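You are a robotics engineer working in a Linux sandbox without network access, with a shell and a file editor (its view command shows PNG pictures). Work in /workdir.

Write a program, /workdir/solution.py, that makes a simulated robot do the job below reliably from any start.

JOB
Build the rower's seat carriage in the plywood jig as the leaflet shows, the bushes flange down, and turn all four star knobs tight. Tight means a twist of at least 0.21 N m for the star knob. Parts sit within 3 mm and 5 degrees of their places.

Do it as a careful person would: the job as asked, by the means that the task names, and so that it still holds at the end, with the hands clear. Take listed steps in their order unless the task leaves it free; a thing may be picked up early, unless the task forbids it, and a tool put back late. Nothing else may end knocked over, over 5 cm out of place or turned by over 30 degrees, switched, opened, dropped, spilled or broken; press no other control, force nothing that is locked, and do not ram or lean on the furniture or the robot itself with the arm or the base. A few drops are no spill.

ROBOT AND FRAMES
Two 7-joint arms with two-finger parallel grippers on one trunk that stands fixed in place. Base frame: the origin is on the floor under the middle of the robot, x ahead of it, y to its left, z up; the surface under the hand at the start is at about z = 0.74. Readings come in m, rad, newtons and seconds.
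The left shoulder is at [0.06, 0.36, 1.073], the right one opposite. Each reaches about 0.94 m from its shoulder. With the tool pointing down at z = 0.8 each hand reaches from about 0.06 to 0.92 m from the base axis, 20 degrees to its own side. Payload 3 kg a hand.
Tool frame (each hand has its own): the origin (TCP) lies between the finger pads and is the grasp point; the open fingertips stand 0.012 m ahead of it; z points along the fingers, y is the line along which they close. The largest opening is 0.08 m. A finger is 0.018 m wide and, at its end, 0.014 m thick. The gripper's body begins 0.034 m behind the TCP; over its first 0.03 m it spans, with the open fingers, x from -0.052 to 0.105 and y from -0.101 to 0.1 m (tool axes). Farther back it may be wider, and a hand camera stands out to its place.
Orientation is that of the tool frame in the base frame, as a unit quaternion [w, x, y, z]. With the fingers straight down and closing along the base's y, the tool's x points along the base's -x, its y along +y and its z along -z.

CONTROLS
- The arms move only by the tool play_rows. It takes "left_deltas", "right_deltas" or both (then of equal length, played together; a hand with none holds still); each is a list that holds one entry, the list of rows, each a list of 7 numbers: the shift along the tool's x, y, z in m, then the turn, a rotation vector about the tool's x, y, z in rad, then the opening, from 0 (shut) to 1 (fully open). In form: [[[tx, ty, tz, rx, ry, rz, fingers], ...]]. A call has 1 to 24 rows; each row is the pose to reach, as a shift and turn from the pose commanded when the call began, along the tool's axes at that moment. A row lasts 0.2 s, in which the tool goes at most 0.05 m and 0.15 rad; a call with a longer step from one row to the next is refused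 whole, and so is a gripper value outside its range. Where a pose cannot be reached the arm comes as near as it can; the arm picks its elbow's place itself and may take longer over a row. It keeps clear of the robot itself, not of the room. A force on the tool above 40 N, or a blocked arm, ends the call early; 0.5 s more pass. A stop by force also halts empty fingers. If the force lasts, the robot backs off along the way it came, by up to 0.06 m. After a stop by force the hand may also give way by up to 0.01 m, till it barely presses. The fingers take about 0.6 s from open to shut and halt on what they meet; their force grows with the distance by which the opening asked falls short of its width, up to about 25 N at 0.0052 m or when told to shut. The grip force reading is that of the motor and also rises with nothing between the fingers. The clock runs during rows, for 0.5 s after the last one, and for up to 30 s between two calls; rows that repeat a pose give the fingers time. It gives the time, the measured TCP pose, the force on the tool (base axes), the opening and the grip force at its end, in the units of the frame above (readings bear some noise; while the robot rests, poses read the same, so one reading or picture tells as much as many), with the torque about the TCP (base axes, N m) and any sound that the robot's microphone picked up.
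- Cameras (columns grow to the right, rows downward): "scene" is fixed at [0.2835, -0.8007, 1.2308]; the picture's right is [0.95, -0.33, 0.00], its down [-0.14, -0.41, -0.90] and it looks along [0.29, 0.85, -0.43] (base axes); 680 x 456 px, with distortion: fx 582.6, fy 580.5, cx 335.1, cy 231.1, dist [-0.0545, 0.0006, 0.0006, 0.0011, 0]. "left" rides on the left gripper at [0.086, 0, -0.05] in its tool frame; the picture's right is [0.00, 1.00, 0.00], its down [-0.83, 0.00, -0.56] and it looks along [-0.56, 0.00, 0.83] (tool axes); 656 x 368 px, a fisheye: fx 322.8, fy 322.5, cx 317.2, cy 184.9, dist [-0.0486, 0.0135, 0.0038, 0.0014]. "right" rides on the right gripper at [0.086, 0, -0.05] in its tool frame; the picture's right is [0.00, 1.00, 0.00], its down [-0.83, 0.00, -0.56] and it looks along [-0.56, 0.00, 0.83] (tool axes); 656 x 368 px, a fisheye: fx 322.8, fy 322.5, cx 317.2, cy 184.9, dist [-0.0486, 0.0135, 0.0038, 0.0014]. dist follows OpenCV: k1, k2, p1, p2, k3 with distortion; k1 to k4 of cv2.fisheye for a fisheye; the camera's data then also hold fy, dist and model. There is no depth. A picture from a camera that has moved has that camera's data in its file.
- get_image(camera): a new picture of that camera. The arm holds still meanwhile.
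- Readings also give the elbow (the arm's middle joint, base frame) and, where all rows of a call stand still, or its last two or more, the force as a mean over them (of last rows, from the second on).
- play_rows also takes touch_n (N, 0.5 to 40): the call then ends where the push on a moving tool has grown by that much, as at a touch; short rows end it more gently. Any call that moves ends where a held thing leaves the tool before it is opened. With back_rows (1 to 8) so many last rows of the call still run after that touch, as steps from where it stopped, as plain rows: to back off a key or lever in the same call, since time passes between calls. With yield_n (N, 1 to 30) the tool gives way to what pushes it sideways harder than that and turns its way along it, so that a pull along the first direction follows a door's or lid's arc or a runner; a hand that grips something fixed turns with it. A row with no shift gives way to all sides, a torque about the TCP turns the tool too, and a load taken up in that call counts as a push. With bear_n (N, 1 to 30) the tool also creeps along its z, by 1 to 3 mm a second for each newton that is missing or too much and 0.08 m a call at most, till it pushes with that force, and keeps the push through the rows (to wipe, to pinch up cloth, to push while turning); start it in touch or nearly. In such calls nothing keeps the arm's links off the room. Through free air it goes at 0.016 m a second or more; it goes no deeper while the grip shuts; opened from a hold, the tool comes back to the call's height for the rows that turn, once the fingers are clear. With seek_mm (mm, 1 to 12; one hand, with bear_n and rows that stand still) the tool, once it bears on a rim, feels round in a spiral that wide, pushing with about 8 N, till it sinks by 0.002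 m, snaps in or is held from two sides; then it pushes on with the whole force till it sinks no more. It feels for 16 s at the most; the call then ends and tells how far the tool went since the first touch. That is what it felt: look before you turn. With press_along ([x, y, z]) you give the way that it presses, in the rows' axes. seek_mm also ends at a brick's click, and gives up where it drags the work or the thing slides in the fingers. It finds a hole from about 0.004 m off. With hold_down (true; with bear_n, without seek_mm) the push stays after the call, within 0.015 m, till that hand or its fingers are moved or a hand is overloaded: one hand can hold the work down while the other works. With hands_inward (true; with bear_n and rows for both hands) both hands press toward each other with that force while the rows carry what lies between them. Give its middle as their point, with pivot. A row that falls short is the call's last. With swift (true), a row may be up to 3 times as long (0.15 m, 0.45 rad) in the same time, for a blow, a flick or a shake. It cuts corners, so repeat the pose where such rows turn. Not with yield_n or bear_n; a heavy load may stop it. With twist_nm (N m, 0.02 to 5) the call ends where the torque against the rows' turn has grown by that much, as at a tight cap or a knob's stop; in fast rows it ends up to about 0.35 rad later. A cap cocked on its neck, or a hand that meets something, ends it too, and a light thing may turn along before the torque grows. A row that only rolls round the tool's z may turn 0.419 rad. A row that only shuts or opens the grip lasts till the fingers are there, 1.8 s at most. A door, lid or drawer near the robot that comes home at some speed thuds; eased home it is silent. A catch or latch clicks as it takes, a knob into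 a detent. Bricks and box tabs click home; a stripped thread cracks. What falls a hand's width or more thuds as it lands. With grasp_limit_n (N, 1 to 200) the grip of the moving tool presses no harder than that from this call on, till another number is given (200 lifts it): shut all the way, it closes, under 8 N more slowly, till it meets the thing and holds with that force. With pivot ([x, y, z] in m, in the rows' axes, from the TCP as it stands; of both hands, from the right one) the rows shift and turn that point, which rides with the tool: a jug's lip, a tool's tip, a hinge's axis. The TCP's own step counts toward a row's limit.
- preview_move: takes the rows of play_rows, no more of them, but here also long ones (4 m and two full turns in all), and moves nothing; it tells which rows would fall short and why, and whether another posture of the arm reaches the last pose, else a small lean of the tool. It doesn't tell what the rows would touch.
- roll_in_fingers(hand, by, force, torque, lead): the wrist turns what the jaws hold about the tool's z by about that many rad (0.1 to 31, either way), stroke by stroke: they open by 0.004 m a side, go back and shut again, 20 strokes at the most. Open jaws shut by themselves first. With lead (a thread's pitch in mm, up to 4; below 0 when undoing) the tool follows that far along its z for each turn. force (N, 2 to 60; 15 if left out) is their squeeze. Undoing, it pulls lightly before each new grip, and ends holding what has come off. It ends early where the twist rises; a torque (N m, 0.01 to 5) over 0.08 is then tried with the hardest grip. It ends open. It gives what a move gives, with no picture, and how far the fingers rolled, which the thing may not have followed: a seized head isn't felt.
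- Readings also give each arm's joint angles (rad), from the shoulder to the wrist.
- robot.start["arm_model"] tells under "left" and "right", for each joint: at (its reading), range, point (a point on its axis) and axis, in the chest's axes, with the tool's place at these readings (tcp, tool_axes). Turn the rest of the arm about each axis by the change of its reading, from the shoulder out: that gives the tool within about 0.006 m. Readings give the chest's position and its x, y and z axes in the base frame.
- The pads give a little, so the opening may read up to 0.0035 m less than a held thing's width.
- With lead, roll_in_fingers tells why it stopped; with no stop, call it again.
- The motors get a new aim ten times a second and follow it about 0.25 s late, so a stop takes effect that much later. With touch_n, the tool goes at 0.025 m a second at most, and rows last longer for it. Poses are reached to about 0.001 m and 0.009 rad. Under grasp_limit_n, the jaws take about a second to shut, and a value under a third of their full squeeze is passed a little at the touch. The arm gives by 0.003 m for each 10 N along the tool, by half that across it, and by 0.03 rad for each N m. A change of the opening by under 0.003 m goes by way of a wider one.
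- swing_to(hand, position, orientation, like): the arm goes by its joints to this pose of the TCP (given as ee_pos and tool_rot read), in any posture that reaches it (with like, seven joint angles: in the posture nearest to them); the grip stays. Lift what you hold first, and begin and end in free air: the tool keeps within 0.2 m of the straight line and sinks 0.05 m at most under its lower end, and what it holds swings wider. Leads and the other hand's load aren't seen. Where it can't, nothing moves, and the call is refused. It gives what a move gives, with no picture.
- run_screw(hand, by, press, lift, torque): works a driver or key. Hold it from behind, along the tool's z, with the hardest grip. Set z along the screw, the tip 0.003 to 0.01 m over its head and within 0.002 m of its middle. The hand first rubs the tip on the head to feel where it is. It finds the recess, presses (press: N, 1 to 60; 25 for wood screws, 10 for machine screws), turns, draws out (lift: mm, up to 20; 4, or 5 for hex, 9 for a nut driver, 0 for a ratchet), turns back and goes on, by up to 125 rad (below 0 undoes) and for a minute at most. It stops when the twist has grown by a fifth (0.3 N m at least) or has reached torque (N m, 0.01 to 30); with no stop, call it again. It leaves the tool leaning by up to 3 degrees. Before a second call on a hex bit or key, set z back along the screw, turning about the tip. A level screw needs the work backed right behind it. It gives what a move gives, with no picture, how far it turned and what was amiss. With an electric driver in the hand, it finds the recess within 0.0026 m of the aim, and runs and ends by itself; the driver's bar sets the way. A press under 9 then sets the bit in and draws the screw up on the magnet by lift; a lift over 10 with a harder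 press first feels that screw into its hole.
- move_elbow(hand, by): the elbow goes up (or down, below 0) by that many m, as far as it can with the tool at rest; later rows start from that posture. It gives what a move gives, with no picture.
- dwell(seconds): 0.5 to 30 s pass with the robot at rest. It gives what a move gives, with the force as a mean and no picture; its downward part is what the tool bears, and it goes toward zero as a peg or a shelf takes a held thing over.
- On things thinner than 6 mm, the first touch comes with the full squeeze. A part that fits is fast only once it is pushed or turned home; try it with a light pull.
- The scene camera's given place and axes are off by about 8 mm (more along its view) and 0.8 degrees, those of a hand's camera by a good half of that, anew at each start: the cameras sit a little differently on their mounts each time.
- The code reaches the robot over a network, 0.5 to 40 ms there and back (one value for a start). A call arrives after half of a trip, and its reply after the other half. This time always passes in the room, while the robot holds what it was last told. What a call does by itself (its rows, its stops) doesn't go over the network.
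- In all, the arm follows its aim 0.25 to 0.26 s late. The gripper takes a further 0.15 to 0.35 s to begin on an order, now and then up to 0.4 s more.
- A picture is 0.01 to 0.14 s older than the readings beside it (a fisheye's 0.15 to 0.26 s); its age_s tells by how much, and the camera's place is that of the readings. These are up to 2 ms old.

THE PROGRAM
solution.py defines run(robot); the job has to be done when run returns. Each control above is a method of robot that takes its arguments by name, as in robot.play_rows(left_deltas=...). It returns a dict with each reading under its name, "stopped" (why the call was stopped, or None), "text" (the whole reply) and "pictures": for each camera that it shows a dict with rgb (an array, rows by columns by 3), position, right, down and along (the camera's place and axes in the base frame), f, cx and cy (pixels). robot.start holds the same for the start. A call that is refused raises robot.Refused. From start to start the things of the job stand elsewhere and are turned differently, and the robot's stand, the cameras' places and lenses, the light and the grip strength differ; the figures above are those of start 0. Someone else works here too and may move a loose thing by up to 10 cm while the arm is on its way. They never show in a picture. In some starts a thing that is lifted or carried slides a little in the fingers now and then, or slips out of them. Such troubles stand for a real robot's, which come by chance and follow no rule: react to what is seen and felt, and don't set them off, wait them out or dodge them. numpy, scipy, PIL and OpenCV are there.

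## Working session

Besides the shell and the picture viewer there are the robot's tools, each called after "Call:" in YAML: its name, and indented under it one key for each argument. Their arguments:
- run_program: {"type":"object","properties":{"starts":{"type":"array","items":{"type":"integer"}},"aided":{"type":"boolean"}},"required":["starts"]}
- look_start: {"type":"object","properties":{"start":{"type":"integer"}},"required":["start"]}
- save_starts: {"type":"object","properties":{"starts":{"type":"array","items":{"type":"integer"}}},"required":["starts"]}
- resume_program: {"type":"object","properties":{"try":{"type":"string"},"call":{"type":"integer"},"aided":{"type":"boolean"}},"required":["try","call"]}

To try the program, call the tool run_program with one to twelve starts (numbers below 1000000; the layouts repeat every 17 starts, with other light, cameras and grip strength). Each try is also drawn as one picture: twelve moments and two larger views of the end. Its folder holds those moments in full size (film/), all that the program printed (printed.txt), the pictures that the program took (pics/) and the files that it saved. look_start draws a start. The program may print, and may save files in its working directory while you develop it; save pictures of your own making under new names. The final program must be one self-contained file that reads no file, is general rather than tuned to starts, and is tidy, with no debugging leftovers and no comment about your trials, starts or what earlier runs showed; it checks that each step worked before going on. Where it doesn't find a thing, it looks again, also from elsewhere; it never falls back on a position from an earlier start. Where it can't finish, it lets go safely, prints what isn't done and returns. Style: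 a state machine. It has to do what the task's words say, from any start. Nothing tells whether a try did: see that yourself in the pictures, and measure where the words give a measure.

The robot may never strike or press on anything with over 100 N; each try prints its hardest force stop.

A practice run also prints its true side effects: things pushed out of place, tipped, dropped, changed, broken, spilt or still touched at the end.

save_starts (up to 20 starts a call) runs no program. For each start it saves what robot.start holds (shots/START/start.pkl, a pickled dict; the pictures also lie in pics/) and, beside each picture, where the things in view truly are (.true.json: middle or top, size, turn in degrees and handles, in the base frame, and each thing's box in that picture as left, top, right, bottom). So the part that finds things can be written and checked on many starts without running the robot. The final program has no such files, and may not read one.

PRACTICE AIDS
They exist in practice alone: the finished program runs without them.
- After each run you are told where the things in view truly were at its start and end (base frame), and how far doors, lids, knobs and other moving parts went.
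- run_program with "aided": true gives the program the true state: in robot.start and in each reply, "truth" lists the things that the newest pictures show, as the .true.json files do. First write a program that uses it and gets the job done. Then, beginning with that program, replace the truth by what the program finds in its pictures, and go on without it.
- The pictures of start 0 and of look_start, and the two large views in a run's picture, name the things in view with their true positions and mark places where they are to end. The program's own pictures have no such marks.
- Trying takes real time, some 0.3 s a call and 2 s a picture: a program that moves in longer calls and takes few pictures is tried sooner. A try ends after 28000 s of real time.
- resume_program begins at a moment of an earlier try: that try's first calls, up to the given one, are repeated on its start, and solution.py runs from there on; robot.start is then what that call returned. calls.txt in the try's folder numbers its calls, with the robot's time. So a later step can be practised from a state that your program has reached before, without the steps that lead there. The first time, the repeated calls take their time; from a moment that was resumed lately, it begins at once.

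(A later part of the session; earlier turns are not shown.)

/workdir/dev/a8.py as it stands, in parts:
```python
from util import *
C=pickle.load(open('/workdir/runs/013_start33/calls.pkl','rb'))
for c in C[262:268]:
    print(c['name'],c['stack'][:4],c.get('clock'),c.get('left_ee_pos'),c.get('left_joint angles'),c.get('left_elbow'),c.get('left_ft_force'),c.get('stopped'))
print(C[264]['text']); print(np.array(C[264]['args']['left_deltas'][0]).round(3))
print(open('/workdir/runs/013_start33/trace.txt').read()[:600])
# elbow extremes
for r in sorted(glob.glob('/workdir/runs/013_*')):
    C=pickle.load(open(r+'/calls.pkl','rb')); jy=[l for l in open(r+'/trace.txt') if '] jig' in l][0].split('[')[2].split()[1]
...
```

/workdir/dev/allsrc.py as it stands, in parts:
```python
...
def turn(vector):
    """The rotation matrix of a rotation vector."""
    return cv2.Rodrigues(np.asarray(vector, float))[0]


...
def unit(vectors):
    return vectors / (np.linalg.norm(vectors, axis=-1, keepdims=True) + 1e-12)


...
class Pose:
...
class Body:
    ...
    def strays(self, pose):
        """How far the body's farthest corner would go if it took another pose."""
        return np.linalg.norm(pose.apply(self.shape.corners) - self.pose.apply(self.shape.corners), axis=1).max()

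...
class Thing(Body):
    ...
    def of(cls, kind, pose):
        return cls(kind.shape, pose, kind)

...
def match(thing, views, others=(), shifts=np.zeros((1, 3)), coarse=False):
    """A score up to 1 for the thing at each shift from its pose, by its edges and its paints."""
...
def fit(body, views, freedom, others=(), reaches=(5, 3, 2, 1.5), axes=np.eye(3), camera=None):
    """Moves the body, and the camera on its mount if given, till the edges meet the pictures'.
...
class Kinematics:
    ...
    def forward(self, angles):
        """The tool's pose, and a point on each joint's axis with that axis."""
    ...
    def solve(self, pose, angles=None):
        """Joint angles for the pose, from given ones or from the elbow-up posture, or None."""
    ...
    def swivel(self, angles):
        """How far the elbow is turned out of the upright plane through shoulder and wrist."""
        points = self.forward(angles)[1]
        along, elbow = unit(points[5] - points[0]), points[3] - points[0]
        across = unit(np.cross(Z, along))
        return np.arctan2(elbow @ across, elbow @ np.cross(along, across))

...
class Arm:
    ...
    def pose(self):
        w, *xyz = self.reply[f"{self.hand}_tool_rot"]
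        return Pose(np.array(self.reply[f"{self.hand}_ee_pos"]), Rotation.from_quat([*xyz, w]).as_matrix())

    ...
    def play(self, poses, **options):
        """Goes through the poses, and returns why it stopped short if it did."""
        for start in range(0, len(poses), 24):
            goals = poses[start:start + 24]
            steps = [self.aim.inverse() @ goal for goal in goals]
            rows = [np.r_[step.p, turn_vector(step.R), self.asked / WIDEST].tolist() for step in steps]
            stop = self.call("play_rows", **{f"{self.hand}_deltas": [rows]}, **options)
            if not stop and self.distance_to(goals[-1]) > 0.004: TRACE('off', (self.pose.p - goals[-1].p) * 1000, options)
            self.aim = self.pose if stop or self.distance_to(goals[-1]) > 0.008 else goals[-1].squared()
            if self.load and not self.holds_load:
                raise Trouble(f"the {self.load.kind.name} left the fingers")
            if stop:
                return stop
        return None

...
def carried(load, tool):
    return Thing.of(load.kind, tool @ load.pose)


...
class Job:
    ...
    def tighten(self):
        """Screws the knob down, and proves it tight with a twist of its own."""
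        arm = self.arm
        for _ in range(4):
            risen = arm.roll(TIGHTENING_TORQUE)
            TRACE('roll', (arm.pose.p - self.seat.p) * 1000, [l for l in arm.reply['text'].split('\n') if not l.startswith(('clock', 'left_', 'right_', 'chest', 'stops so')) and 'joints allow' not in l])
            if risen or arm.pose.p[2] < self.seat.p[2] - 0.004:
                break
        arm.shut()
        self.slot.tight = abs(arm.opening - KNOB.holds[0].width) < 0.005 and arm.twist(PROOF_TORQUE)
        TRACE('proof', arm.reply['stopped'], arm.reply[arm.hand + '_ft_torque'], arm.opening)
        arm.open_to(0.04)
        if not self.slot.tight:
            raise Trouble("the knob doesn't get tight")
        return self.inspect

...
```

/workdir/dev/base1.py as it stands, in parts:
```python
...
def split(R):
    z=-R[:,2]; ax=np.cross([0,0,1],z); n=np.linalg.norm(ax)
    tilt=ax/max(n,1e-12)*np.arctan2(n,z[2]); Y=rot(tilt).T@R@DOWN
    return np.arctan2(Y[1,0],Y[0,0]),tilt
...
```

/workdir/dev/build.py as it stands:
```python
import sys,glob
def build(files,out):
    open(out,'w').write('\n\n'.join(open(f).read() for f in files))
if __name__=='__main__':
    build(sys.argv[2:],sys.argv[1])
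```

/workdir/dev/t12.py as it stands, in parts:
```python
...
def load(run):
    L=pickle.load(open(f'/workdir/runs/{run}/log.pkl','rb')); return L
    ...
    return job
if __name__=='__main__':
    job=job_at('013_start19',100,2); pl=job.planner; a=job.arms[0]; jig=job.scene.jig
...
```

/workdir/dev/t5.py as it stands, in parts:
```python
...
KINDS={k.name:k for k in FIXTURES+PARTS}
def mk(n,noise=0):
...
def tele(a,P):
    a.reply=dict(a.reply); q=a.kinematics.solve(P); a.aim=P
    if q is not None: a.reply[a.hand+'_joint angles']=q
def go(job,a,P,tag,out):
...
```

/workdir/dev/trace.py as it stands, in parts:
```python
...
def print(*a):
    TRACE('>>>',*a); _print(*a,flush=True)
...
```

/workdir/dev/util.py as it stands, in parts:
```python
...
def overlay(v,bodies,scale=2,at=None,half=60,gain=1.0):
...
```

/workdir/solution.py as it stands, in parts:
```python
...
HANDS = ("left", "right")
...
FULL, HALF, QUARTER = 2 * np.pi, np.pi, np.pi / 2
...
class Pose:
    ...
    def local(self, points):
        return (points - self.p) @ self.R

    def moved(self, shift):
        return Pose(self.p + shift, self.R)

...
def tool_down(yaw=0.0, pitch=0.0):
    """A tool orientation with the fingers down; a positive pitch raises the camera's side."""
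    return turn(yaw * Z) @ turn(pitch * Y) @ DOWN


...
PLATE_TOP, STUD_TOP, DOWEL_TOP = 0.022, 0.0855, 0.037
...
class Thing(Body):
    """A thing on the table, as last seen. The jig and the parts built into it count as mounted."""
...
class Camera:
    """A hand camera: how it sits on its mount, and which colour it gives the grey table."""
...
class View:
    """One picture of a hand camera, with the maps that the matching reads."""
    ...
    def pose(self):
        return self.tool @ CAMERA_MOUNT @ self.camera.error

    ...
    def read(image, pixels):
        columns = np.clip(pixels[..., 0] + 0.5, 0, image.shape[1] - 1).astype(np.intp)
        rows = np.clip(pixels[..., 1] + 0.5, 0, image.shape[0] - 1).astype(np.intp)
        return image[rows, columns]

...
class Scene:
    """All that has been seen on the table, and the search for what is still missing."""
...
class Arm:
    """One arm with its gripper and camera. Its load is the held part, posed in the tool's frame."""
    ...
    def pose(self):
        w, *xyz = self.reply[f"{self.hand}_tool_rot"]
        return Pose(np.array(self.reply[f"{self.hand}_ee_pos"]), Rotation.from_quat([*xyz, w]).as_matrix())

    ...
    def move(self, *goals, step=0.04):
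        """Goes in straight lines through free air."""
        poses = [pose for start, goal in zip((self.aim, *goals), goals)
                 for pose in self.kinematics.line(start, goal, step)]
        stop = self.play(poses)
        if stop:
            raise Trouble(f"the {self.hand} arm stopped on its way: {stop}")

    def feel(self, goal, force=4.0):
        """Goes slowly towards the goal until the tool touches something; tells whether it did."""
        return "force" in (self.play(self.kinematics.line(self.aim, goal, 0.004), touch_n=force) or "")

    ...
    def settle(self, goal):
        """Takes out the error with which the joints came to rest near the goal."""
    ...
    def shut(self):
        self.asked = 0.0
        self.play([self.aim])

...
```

```bash
cd /workdir/dev; cat > a9.py <<'E'
from t5 import *
import collections,re
def P(c,h):
    w,*xyz=c[h+'_tool_rot']; return Pose(np.array(c[h+'_ee_pos']),Rotation.from_quat([*xyz,w]).as_matrix())
job=mk(16); K={a.hand:a.kinematics for a in job.arms}
for k in K.values(): k.low=k.low-1; k.high=k.high+1
odd=collections.Counter(); M=[]
for r in sorted(glob.glob('/workdir/runs/013_*')):
    C=[c for c in pickle.load(open(r+'/calls.pkl','rb')) if 'clock' in c and 'left_ee_pos' in c]
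    for c in C:
        for l in c['text'].split('\n'):
            if not l.startswith(('clock','left_','right_','chest','stops so')) and 'joints allow' not in l: odd[re.sub(r'[-\d.]+','#',l)[:150]]+=1
    for a,b in zip(C,C[1:]):
        if b['name']=='play_rows' and 'travel' in b['stack']:
            h='left' if 'left_deltas' in b['args'] else 'right'; rows=np.array(b['args'][h+'_deltas'][0]); q0=np.array(a[h+'_joint angles']); q1=np.array(b[h+'_joint angles'])
            M.append((r[-7:],h,q0,rows,q1,bool(b['stopped'])))
pickle.dump(M,open('moves.pkl','wb'))
for l,n in odd.most_common(): print(n,l)
E=[]
for r,h,q0,rows,q1,st in M[::3]+[m for m in M if m[5]]:
    k=K[h]; s=k.forward(q0)[0]; q=q0
    for row in rows:
        n=k.solve(s@Pose(row[:3],turn(row[3:6])),q); q=q if n is None else n
    e=(k.forward(q1)[1][3]-k.forward(q)[1][3]); E.append((np.linalg.norm(e),k.swivel(q0),k.swivel(q),k.swivel(q1),len(rows)))
    if st: print(r,h,e,E[-1],q,q1)
E=np.array(E); print(len(E),np.percentile(E[:,0],[50,90,99,100])); print(np.linalg.lstsq(np.c_[E[:,1],E[:,2]-E[:,1]],E[:,3],rcond=None)[0])
E
python3 a9.py
```

```text
130 fingers rolled: #
130 strokes: #
122 stopped in row # (left hand): the force on the tool changed by as much as was asked; the commanded pose now lies on the row's line, as far along as th
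100 left hand out of reach, approached as far as the arm can: row #
79 stopped in row # (right hand): the force on the tool changed by as much as was asked; the commanded pose now lies on the row's line, as far along as t
74 right hand out of reach, approached as far as the arm can: row #
60 the left tool went since the first touch: [#, #, #]
44 stopped: the twist at the wrist rose to the torque asked for
42 stopped in row # (left hand): it sank and bears again, or is held from two sides; the commanded pose is now the measured one
36 stopped in row # (left hand): the torque grew by the amount asked; the commanded pose is now the measured one
17 the right tool went since the first touch: [#, #, #]
14 stopped in row # (right hand): it sank and bears again, or is held from two sides; the commanded pose is now the measured one
8 stopped in row # (right hand): the torque grew by the amount asked; the commanded pose is now the measured one
2 stopped in row # (left hand): the held thing left the tool; the commanded pose is now the measured one
1 stopped in row # (right hand): the held thing left the tool; the commanded pose is now the measured one
1 stopped: it turns too hard, or the strokes slip, at about # N m
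1 the left forearm leant on something, up to # N
1 stopped in row # (left hand): the arm was blocked; the commanded pose is now the measured one
start20 right [-0.0431 -0.0137  0.0508] (np.float64(0.06800875871141471), np.float64(-0.0022962421858738866), np.float64(-0.05636175256364893), np.float64(-0.029523008196635), 8) [ 0.4198  0.698   0.088   1.5379 -0.0709  0.9102  0.0056] [ 0.452  0.49   0.063  1.908 -0.056  0.749  0.237]
start19 left [-0.0007  0.001   0.0026] (np.float64(0.002844048116402232), np.float64(-0.019642933425118064), np.float64(0.11122705888935265), np.float64(0.11362171500164597), 15) [ 0.5138  0.8965  0.1429  1.189  -0.1297  1.0637  0.1441] [ 0.511  0.888  0.147  1.206 -0.131  1.051  0.145]
start20 right [-0.0431 -0.0137  0.0508] (np.float64(0.06800875871141471), np.float64(-0.0022962421858738866), np.float64(-0.05636175256364893), np.float64(-0.029523008196635), 8) [ 0.4198  0.698   0.088   1.5379 -0.0709  0.9102  0.0056] [ 0.452  0.49   0.063  1.908 -0.056  0.749  0.237]
start33 left [ 0.0173 -0.0145  0.0169] (np.float64(0.028193544901759335), np.float64(-0.18560844292900638), np.float64(0.5119127537706387), np.float64(0.427116958991199), 17) [ 0.5263 -0.9032 -0.5002  2.818  -0.4151  1.1905  0.3588] [ 0.518 -0.82  -0.468  2.806 -0.38   1.119  0.351]
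start33 left [ 0.0023 -0.0601 -0.0453] (np.float64(0.07533656875361136), np.float64(0.11416889682083273), np.float64(0.1053450727168888), np.float64(0.10879846484121582), 10) [ 0.4049  0.5836  0.1922  1.7363 -0.1434  0.8389  0.1363] [ 0.614  0.757  0.159  1.419 -0.134  0.974  0.522]
746 [0.002  0.0048 0.0109 0.0753]
[0.9868 0.9619]
```

```bash
cd /workdir; cp solution.py dev/solution_013.py; cat > dev/probe.py <<'E'
def TRACE(*a): pass
def run(robot):
    arm=Arm(robot,'left'); other=Arm(robot,'right'); other.move(other.park)
    J=np.array([t['centre'] for t in robot.start['truth'] if t['name']=='axle plate'][0])*[1,1,0]+[0,0,0.74]
    stud=J+[0.028,0.075,STUD_TOP]
    arm.shut()
    for yaw,xs,ys in ((-QUARTER,(-0.018,-0.022,-0.026,-0.030,-0.034,-0.04,-0.05),(0,0.04,0.075,0.095)),(QUARTER,(0.018,0.022,0.026,0.03,0.034,0.04,0.05),(0,-0.04,-0.075)),(QUARTER,(0.06,0.075,0.09,0.1),(0,-0.015,-0.03))):
        R=tool_down(yaw)
        arm.move(arm.aim.moved((0.9-arm.aim.p[2])*Z)); arm.move(Pose(stud+[0,0.03,0.07],R))
        for y in ys:
            out=[]
            for x in xs:
                top=Pose(stud-R@[x,y,-0.028],R)
                arm.move(top.moved(0.0*Z)); arm.settle(top)
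                hit=arm.feel(top.moved((0.7765-top.p[2])*Z),6)
                l=arm.pose.local(stud)*1000; f=arm.pose.R.T@np.array(arm.reply['left_ft_force']); t=arm.pose.R.T@np.array(arm.reply['left_ft_torque'])
                out.append(f"{l[0]:.0f},{l[1]:.0f}:{l[2]:.1f}"+(f"[f {f[0]:.0f} {f[1]:.0f} {f[2]:.0f}]" if hit else '-'))
                arm.move(top.moved(0.02*Z))
            print(' '.join(out),flush=True)
            arm.move(top.moved(0.05*Z)); arm.move(Pose(stud-R@[xs[0],y,0.02],R))
    arm.move(arm.aim.moved(0.08*Z))
E
python3 dev/build.py solution.py src/m*.py dev/probe.py; python3 - <<'E'
import json,glob
for n in range(17):
    T={}
    for f in glob.glob(f'/workdir/shots/{n}/pics/*.true.json')+glob.glob(f'/workdir/shots/{n}/*.true.json'):
        d=json.load(open(f)); d=d if isinstance(d,list) else d.get('things',d)
        for t in d: T[(t['name'],tuple(t['centre']))]=t
    J=[c for (k,c) in T if k=='axle plate']
    if J: J=J[0]; print(n,J,[(k,round(c[0]-J[0],2),round(c[1]-J[1],2)) for k,c in T if -0.12<c[0]-J[0]<0.1 and 0.1<c[1]-J[1]<0.24])
E
```

```text
1 (0.607, 0.1, 0.789) [('flanged bush', 0.1, 0.13), ('seat block', -0.12, 0.21)]
2 (0.657, 0.0, 0.789) [('star knob', 0.04, 0.18)]
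3 (0.657, 0.05, 0.789) [('flanged bush', -0.11, 0.17)]
4 (0.607, 0.05, 0.789) [('flanged bush', 0.02, 0.19)]
7 (0.707, -0.05, 0.789) [('flanged bush', -0.08, 0.21)]
8 (0.707, 0.1, 0.789) [('flanged bush', -0.03, 0.15)]
9 (0.607, 0.0, 0.789) [('flanged bush', -0.1, 0.2), ('flanged bush', -0.06, 0.15), ('star knob', -0.04, 0.21)]
10 (0.657, 0.05, 0.789) [('flanged bush', 0.08, 0.23)]
11 (0.607, 0.0, 0.789) [('flanged bush', -0.03, 0.16), ('star knob', -0.1, 0.23)]
12 (0.607, 0.1, 0.789) []
13 (0.607, 0.1, 0.789) [('seat block', -0.06, 0.22)]
14 (0.607, -0.1, 0.789) []
16 (0.657, -0.05, 0.789) [('star knob', -0.11, 0.2)]
```

Call:
run_program:
  starts: [12]
  aided: true

```text
start 12: the program ran to its end; ended at 488 s after 496 calls; force stops 0; side effects: none; picture: runs/014_start12/film.png
truly, at the start (base frame, m): flanged bush middle [0.72, 0.219, 0.766], turned -170.0 degrees; large roller middle [0.389, -0.084, 0.764], turned 166.0 degrees; flanged bush middle [0.573, 0.411, 0.766], turned -34.0 degrees; large roller middle [0.696, -0.077, 0.764], turned -141.0 degrees; flanged bush middle [0.836, 0.515, 0.766], turned -15.0 degrees; small roller middle [0.458, -0.277, 0.764], turned 26.0 degrees; flanged bush middle [0.722, 0.109, 0.766], turned -30.0 degrees; small roller middle [0.587, -0.38, 0.764], turned -85.0 degrees; seat block middle [0.497, 0.406, 0.766], turned 117.0 degrees; cover plate middle [0.755, -0.255, 0.761], turned 56.0 degrees; star knob middle [0.779, 0.455, 0.751], turned 7.0 degrees; star knob middle [0.685, 0.562, 0.751], turned 98.0 degrees; star knob middle [0.727, 0.163, 0.751], turned 111.0 degrees; star knob middle [0.734, -0.011, 0.751], turned 8.0 degrees; axle plate middle [0.607, 0.1, 0.789], turned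 -90.0 degrees; peg board middle [0.67, 0.395, 0.752], turned -90.0 degrees
truly, at the end (base frame, m): flanged bush middle [0.72, 0.219, 0.766], turned -170.0 degrees; large roller middle [0.389, -0.084, 0.764], turned 166.0 degrees; flanged bush middle [0.573, 0.411, 0.766], turned -34.0 degrees; large roller middle [0.696, -0.077, 0.764], turned -141.0 degrees; flanged bush middle [0.836, 0.515, 0.766], turned -15.0 degrees; small roller middle [0.458, -0.277, 0.764], turned 26.0 degrees; flanged bush middle [0.722, 0.109, 0.766], turned -30.0 degrees; small roller middle [0.587, -0.38, 0.764], turned -85.0 degrees; seat block middle [0.497, 0.406, 0.766], turned 117.0 degrees; cover plate middle [0.755, -0.255, 0.761], turned 56.0 degrees; star knob middle [0.779, 0.455, 0.751], turned 7.0 degrees; star knob middle [0.685, 0.562, 0.751], turned 98.0 degrees; star knob middle [0.727, 0.163, 0.751], turned 111.0 degrees; star knob middle [0.734, -0.011, 0.751], turned 8.0 degrees; axle plate middle [0.607, 0.1, 0.789], turned -90.0 degrees; peg board middle [0.67, 0.395, 0.752], turned -90.0 degrees
-18,-1:-34.7[f 1 -0 -1] -22,-0:-47.7- -27,-0:-45.2[f -0 -1 -0] -30,0:-45.0[f -0 0 -1] -34,-1:-44.9[f 0 -0 -1] -41,-0:-45.3[f -0 0 0] -50,-1:-45.1[f -0 0 -0]
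-19,39:-35.3[f 1 -0 -1] -22,40:-48.7- -26,39:-50.2- -29,40:-49.2- -35,41:-48.8- -40,40:-48.7- -49,39:-47.6-
-17,73:-35.1[f 0 -1 -2] -21,75:-40.3[f 1 -0 0] -27,74:-45.5[f -1 -0 -0] -31,77:-48.2- -34,75:-48.4- -41,76:-49.1- -50,75:-50.2-
-18,94:-37.1[f 0 -2 -1] -23,95:-48.8[f 1 -1 1] -27,96:-48.2- -29,94:-47.8- -34,95:-47.3- -41,95:-49.3- -50,95:-48.5-
20,-1:-36.7[f -1 -1 0] 22,1:-48.6- 27,1:-47.8- 28,0:-48.4- 34,-0:-48.6- 40,1:-48.6- 51,1:-48.4-
17,-40:-34.6[f -0 -0 -0] 22,-39:-49.0- 26,-38:-48.7- 32,-40:-48.8- 33,-41:-48.1- 40,-41:-48.9- 50,-40:-49.0-
19,-75:-35.7[f -1 2 -1] 23,-74:-48.5- 27,-74:-47.7- 29,-75:-49.4- 33,-75:-48.7- 40,-75:-48.2- 51,-74:-48.7-
59,-0:-48.4- 76,0:-48.7- 89,1:-48.6- 101,-0:-49.3-
60,-15:-49.8- 75,-16:-48.5- 90,-13:-49.5- 100,-16:-48.9-
60,-30:-48.2- 75,-31:-48.7- 89,-30:-50.2- 100,-28:-48.9-
```

```bash
cd /workdir; cp dev/solution_013.py solution.py; cat >> dev/t12.py <<'E'
def views(run,idx=None):
    L=load(run); fs=sorted((f for f in glob.glob(f'/workdir/runs/{run}/pics/*.png') if not os.path.basename(f).startswith('000')),key=lambda f:int(os.path.basename(f).split('_')[0]))
    assert len(fs)==len(L),(len(fs),len(L))
    cams={h:Camera() for h in HANDS}; vs={}
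    first5={h:[i for i,d in enumerate(L) if d['cam']==h][:5] for h in HANDS}
    want=sorted(set(range(len(L)) if idx is None else idx(L) if callable(idx) else idx)|set(first5['left'])|set(first5['right']))
    for i in want:
        d=L[i]; d['rgb']=cv2.imread(fs[i])[...,::-1]; v=View(d,cams[d['cam']],np.array(d['tool'][0]),d['opening']); v.d=d; vs[i]=v
    for h in HANDS: cams[h].error=Pose(*[d for d in L if d['cam']==h][-1]['err'])
    return L,vs
def scene_of(d):
    sc=Scene(); sc.things=[Thing(KINDS[k].shape,Pose(p,R),KINDS[k],s,m) for k,p,R,m,s in d['things']]; return sc
E
python3 - <<'E'
s=open('/workdir/dev/t12.py').read()
a=s.index("if __name__"); b=s.index("def views(")
open('/workdir/dev/t12.py','w').write(s[:a]+s[b:]+s[a:b])
E
grep -h ' load ' runs/013_*/trace.txt | awk '{print $(NF-1)}' | tr -d '[]' | sort -n | head -30 | tr '\n' ' '; grep ' load ' runs/013_*/trace.txt | awk '{s=$(NF-1); gsub(/[\[\]]/,"",s); if (s+0<0.45 || $NF>3) print}' | cut -c6-150
```

```text
0. 0. 0.101 0.173 0.178 0.211 0.266 0.279 0.283 0.312 0.33 0.331 0.348 0.351 0.355 0.363 0.366 0.367 0.369 0.389 0.404 0.417 0.418 0.42 0.421 0.43 0.434 0.435 0.438 0.439 013_start17/trace.txt:[ 499 v74 c375] load [-1.535  0.314  1.515] [-0.     0.044  0.   ] [0.679] 3.38
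013_start17/trace.txt:[ 528 v78 c408] load [-1.561  0.274  2.358] [-0.001  0.035  0.   ] [0.776] 3.76
013_start17/trace.txt:[ 655 v106 c537] load [-0.088  0.288  0.274] [-0.004  0.005  0.006] [0.33] 1.07
013_start18/trace.txt:[ 443 v62 c295] load [-1.103  0.125  1.87 ] [-0.001  0.033  0.   ] [0.66] 3.24
013_start18/trace.txt:[ 468 v66 c325] load [ 1.778  0.075 -1.405] [ 0.    -0.035  0.   ] [0.672] 3.25
013_start18/trace.txt:[ 761 v86 c490] load [-2.048  0.107  1.423] [-0.     0.031  0.   ] [0.897] 3.06
013_start18/trace.txt:[ 922 v90 c529] load [-2.392  0.125  1.416] [-0.     0.023 -0.001] [0.903] 3.2
013_start18/trace.txt:[1099 v94 c565] load [ 2.536 -0.157 -1.038] [-0.    -0.096 -0.001] [0.266] 4.37
013_start18/trace.txt:[1102 v95 c568] load [3.6 0.1 0.2] [-0.     0.023  0.001] [0.355] 3.85
013_start18/trace.txt:[1107 v96 c572] load [ 2.555 -0.077 -2.034] [-0.    -0.127  0.   ] [0.331] 5.55
013_start18/trace.txt:[1127 v100 c599] load [ 2.492  0.108 -0.809] [ 0.    -0.025  0.   ] [0.68] 3.02
013_start19/trace.txt:[ 329 v46 c173] load [-2.185  0.165  2.155] [-0.    -0.018  0.001] [0.911] 3.33
013_start20/trace.txt:[ 375 v50 c208] load [-0.253  0.203  1.31 ] [-0.001 -0.012 -0.   ] [0.438] 1.56
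013_start20/trace.txt:[ 409 v54 c242] load [-0.42   0.208  0.555] [-0.001  0.001  0.   ] [0.43] 0.746
013_start20/trace.txt:[ 758 v122 c523] load [0.008 0.166 0.489] [0.001 0.033 0.003] [0.367] 1.56
013_start20/trace.txt:[ 787 v126 c552] load [-1.869  0.343  2.152] [-0.002  0.052  0.001] [0.417] 4.55
013_start20/trace.txt:[ 789 v127 c555] load [-0.364  0.069  0.389] [-0.001  0.007  0.   ] [0.439] 0.78
013_start20/trace.txt:[ 820 v131 c588] load [-0.619  0.213 -0.111] [-0.001  0.008 -0.   ] [0.418] 0.875
013_start20/trace.txt:[ 850 v135 c618] load [-0.767  0.078  0.904] [-0.     0.022 -0.   ] [0.435] 1.79
013_start20/trace.txt:[1008 v171 c808] load [-0.698  0.418  0.074] [-0.006  0.002  0.003] [0.279] 1.16
013_start22/trace.txt:[ 573 v58 c273] load [ 0.347  0.032 -2.494] [-0.    -0.099  0.001] [0.283] 5.23
013_start22/trace.txt:[ 627 v66 c326] load [-0.967  0.063 -1.011] [ 0.    -0.009  0.001] [0.363] 1.65
013_start23/trace.txt:[ 567 v74 c399] load [ 1.796  0.297 -1.629] [-0.001 -0.025 -0.   ] [0.768] 3.12
013_start24/trace.txt:[ 562 v61 c288] load [ 6.6  0.2 -6.1] [ 0.    -0.056  0.005] [0.] 10.2
013_start24/trace.txt:[ 589 v65 c314] load [-0.424 -0.057 -0.141] [-0.     0.013 -0.002] [0.211] 0.758
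013_start24/trace.txt:[ 622 v69 c342] load [-0.636  0.199 -0.403] [-0.001  0.01  -0.   ] [0.434] 1.02
013_start24/trace.txt:[ 648 v73 c373] load [-0.581  0.164  0.547] [ 0.     0.029 -0.   ] [0.389] 1.76
013_start24/trace.txt:[ 679 v77 c407] load [-0.462  0.155  0.968] [ 0.001  0.028 -0.   ] [0.351] 1.98
013_start24/trace.txt:[ 704 v81 c435] load [0.051 0.218 0.077] [-0.001  0.008  0.   ] [0.42] 0.392
013_start24/trace.txt:[ 729 v85 c465] load [-0.772  0.123  0.726] [-0.     0.021  0.   ] [0.439] 1.65
013_start24/trace.txt:[ 782 v93 c528] load [ 0.313  0.387 -0.121] [-0.007 -0.003  0.004] [0.312] 1.18
013_start25/trace.txt:[ 684 v121 c603] load [-0.069  0.214 -0.061] [-0.003  0.004  0.005] [0.421] 0.889
013_start29/trace.txt:[ 491 v66 c325] load [-1.043  0.057  1.986] [ 0.002  0.03  -0.001] [0.716] 3.19
013_start29/trace.txt:[ 518 v70 c355] load [-1.451  0.124  1.871] [-0.001  0.037  0.   ] [0.71] 3.57
013_start29/trace.txt:[ 667 v90 c509] load [-0.088  0.439  0.223] [-0.006  0.012  0.001] [0.366] 1.9
013_start31/trace.txt:[ 572 v74 c385] load [-0.893  0.135  1.799] [-0.001  0.037  0.   ] [0.706] 3.17
013_start32/trace.txt:[ 640 v138 c540] load [-1.332  0.109  1.334] [-0.     0.036  0.   ] [0.532] 3.07
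013_start32/trace.txt:[ 670 v142 c574] load [-1.097  0.083  1.148] [-0.001  0.043  0.001] [0.618] 3.01
013_start32/trace.txt:[ 772 v154 c676] load [-0.705  0.115  0.256] [0.    0.013 0.004] [0.404] 1.31
013_start32/trace.txt:[1250 v190 c879] load [-0.1  0.1  3.6] [-0.     0.037  0.001] [0.896] 4.22
013_start33/trace.txt:[ 452 v48 c187] load [ 0.31  -0.015  0.106] [-0.     0.036  0.   ] [0.101] 1.34
013_start33/trace.txt:[ 468 v49 c199] load [0.733 0.2   1.05 ] [-0.001 -0.009  0.   ] [0.173] 1.49
013_start33/trace.txt:[ 706 v103 c446] load [0. 0. 0.] [-0. -0. -0.] [0.] 1.26e-13
013_start33/trace.txt:[ 728 v107 c472] load [-0.991  0.094 -0.638] [ 0.    -0.011  0.002] [0.348] 1.47
013_start33/trace.txt:[1534 v403 c1568] load [-1.171  0.15   1.976] [-0.     0.043  0.   ] [0.742] 3.42
013_start33/trace.txt:[1555 v407 c1597] load [-1.469  0.162  1.005] [0.001 0.008 0.006] [0.178] 1.96
013_start33/trace.txt:[1578 v411 c1626] load [-1.673  0.037  2.418] [-0.     0.035 -0.   ] [0.738] 3.86
013_start33/trace.txt:[1742 v463 c1858] load [0.291 0.165 0.52 ] [-0.002  0.007  0.007] [0.369] 1.63
```

```bash
cd /workdir/dev; cat > v2.py <<'E'
from t12 import *
ims=[]
for run,i in (('013_start18',93),('013_start18',95),('013_start22',57),('013_start24',60),('013_start24',64),('013_start33',47),('013_start33',102),('013_start33',406),('013_start32',189),('013_start20',125),('013_start17',73),('013_start18',85)):
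    L,vs=views(run,[i]); v=vs[i]; k,p,R=v.d['load']; part=carried(Thing.of(KINDS[k],Pose(p,R)),v.tool)
    im=overlay(v,[part],scale=1)[90:368,170:470]; im=cv2.resize(im,None,fx=1.25,fy=1.25); cv2.putText(im,f'{run[4:]} {i} {v.d["stack"][1]}',(5,15),0,0.5,(0,255,255),1); ims.append(im)
cv2.imwrite('/workdir/dev/m.png',np.vstack([np.hstack(ims[i:i+4]) for i in (0,4,8)]))
E
python3 v2.py
```

```text
(no output)
```

View /workdir/dev/m.png

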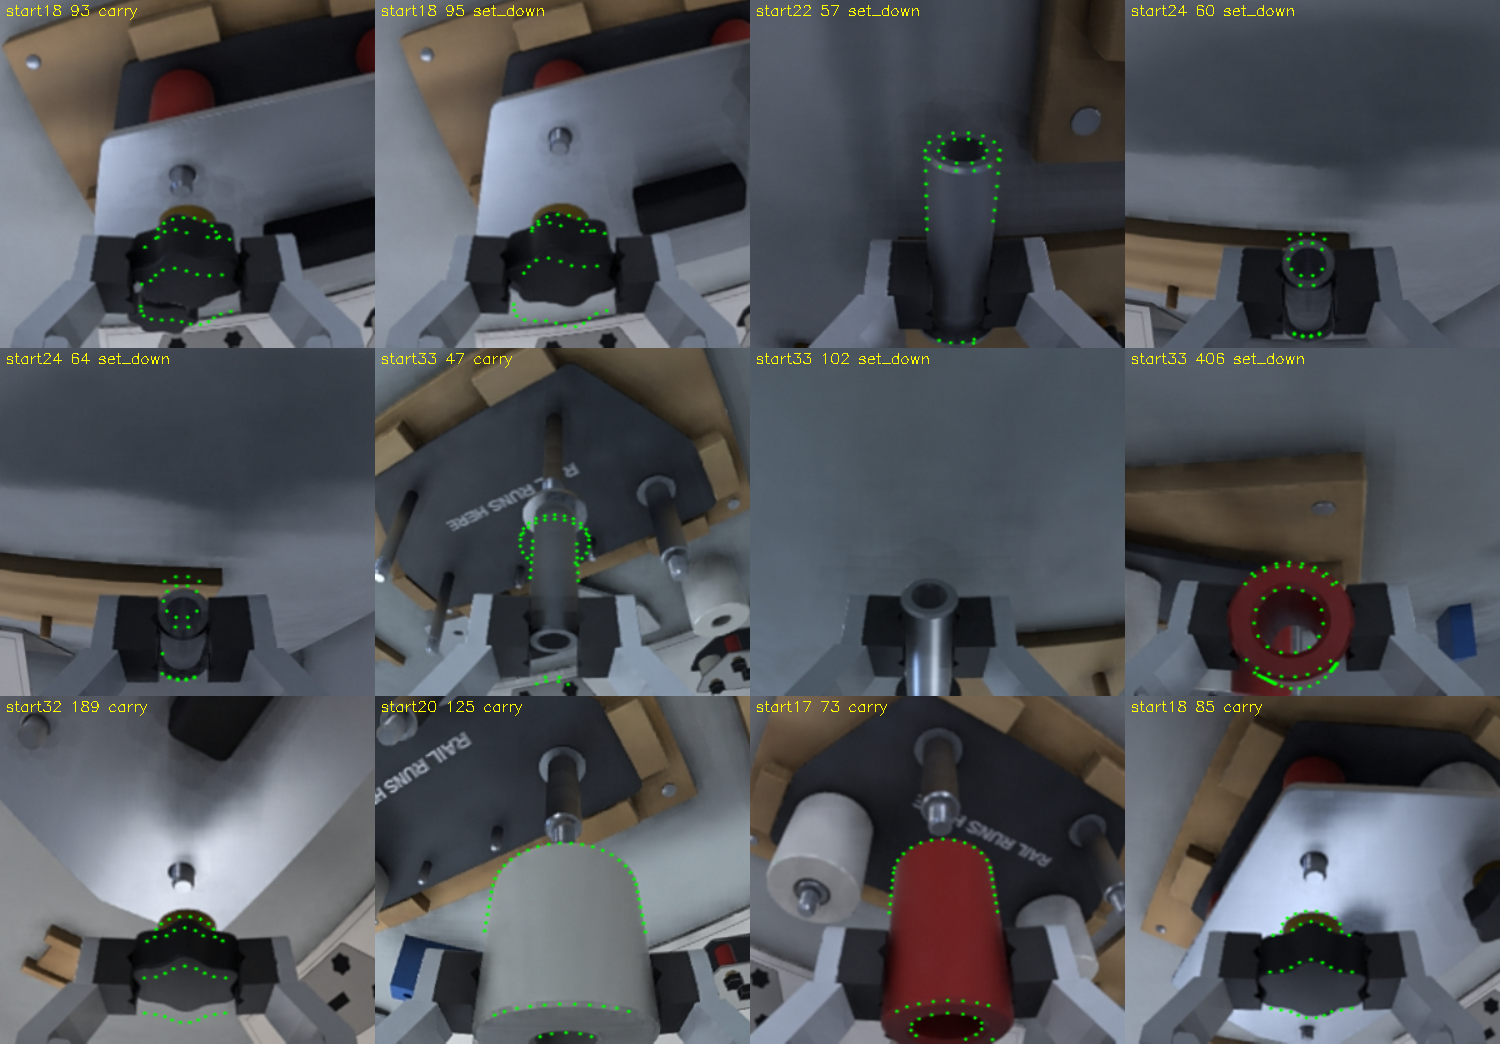

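```bash
cd /workdir/dev; cat > a10.py <<'E'
from t12 import *
def slid(load,view,free):
    across=view.tool.R[:,1]; axes=np.column_stack([unit(np.cross(across,Z)),across,Z]); parts=[]
    for drop in (0,0.004,0.008,0.012,0.016):
        part=carried(load,view.tool.moved(-drop*Z))
        fit(part,[view],free,reaches=(8,5,3,2,1.5),axes=axes); part.score=match(part,[view])[0]-5*drop; parts.append(part)
    return max(parts,key=lambda p:p.score),axes
rows=[]
for r in sorted(glob.glob('/workdir/runs/013_*')):
    run=os.path.basename(r); L,vs=views(run,lambda L:[i for i,d in enumerate(L) if d['name']=='load_slid'])
    for i,v in vs.items():
        if v.d['name']!='load_slid': continue
        k,p,R=v.d['load']; load=Thing.of(KINDS[k],Pose(p,R)); exp=carried(load,v.tool)
        T=[np.array(t['centre']) for t in v.d['truth'] if KN.get(t['name']) is load.kind]; T=min(T,key=lambda c:np.linalg.norm(c-exp.middle)) if T else exp.middle*np.nan
        out=[]
        for free in ([1e-5,1e-4,0.004,1e-5,1e-5,1e-5],[5e-5,1e-4,0.004,1e-5,0.002,1e-5]):
            part,axes=slid(load,v,free); out.append((((part.middle-exp.middle)@axes*1000).round(1),round(part.score,2),round(exp.strays(part.pose)*1000,1)))
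        rows.append((run[-2:],i,k,v.d['stack'][1],((T-exp.middle)@axes*1000).round(1),out))
pickle.dump(rows,open('a10.pkl','wb'))
for r in rows:
    if not abs(r[4][2])<2.5 or r[5][0][2]>2 or r[5][1][2]>2.5 or r[5][0][1]<0.25: print(*r[:5],*[f'| {a} {b} {c}' for a,b,c in r[5]])
print(len(rows))
E
python3 a10.py
```

```text
17 105 cover plate carry [-0.   0.7  0.3] | [ 0.  0. -1.] 0.23 1.0 | [ 0.  0. -1.] 0.23 1.0
18 93 star knob carry [ 0.9 -0.1 -5.5] | [ 0.   0.  -5.3] 0.69 5.3 | [ 0.   0.  -5.3] 0.69 5.3
18 94 star knob carry [ 2.6  0.5 -6.7] | [ 0.   0.  -6.1] 0.46 6.1 | [ 0.   0.  -6.1] 0.46 6.1
18 95 star knob set_down [ 2.8 -0.1 -7. ] | [-0.   0.  -4.6] 0.53 4.6 | [-0.   0.  -4.6] 0.53 4.6
18 99 star knob carry [ 0.8  0.4 -2.3] | [ 0.   0.  -2.2] 0.9 2.2 | [ 0.   0.  -2.1] 0.9 2.2
24 64 bush set_down [1.4 0.3 0.6] | [ 0. -0.  0.] 0.16 0.0 | [ 0. -0. -0.] 0.16 0.0
24 92 cover plate carry [-0.3  0.9  0.4] | [ 0. -0.  1.] 0.22 1.0 | [ 0. -0.  1.] 0.22 1.0
24 108 star knob set_down [-1.7 -0.   0. ] | [ 0.   0.  -3.8] 0.78 3.8 | [ 0.   0.  -3.8] 0.78 3.8
32 189 star knob carry [ 0.3 -0.3 -4.3] | [ 0.   0.  -3.3] 0.87 3.3 | [-0.   0.  -3.3] 0.87 3.3
33 47 bush carry [  1.   -0.3 -14.1] | [  0.   -0.  -13.7] 0.7 13.7 | [  0.   -0.  -13.7] 0.7 13.7
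33 48 bush set_down [  0.5   0.1 -13.8] | [  0.    0.  -13.4] 0.63 13.4 | [  0.    0.  -13.4] 0.63 13.4
33 102 bush set_down [-1.  -0.2  0.7] | [0. 0. 0.] 0.0 0.0 | [0. 0. 0.] 0.0 0.0
33 110 bush carry [ 0.1 -0.   2.5] | [0.  0.  1.8] 0.58 1.8 | [0.  0.  1.8] 0.58 1.8
33 406 small roller set_down [ 0.5 -0.3 -0.8] | [-0.   0.  -0.2] 0.17 0.2 | [ 0.   0.  -0.1] 0.17 0.1
199
```

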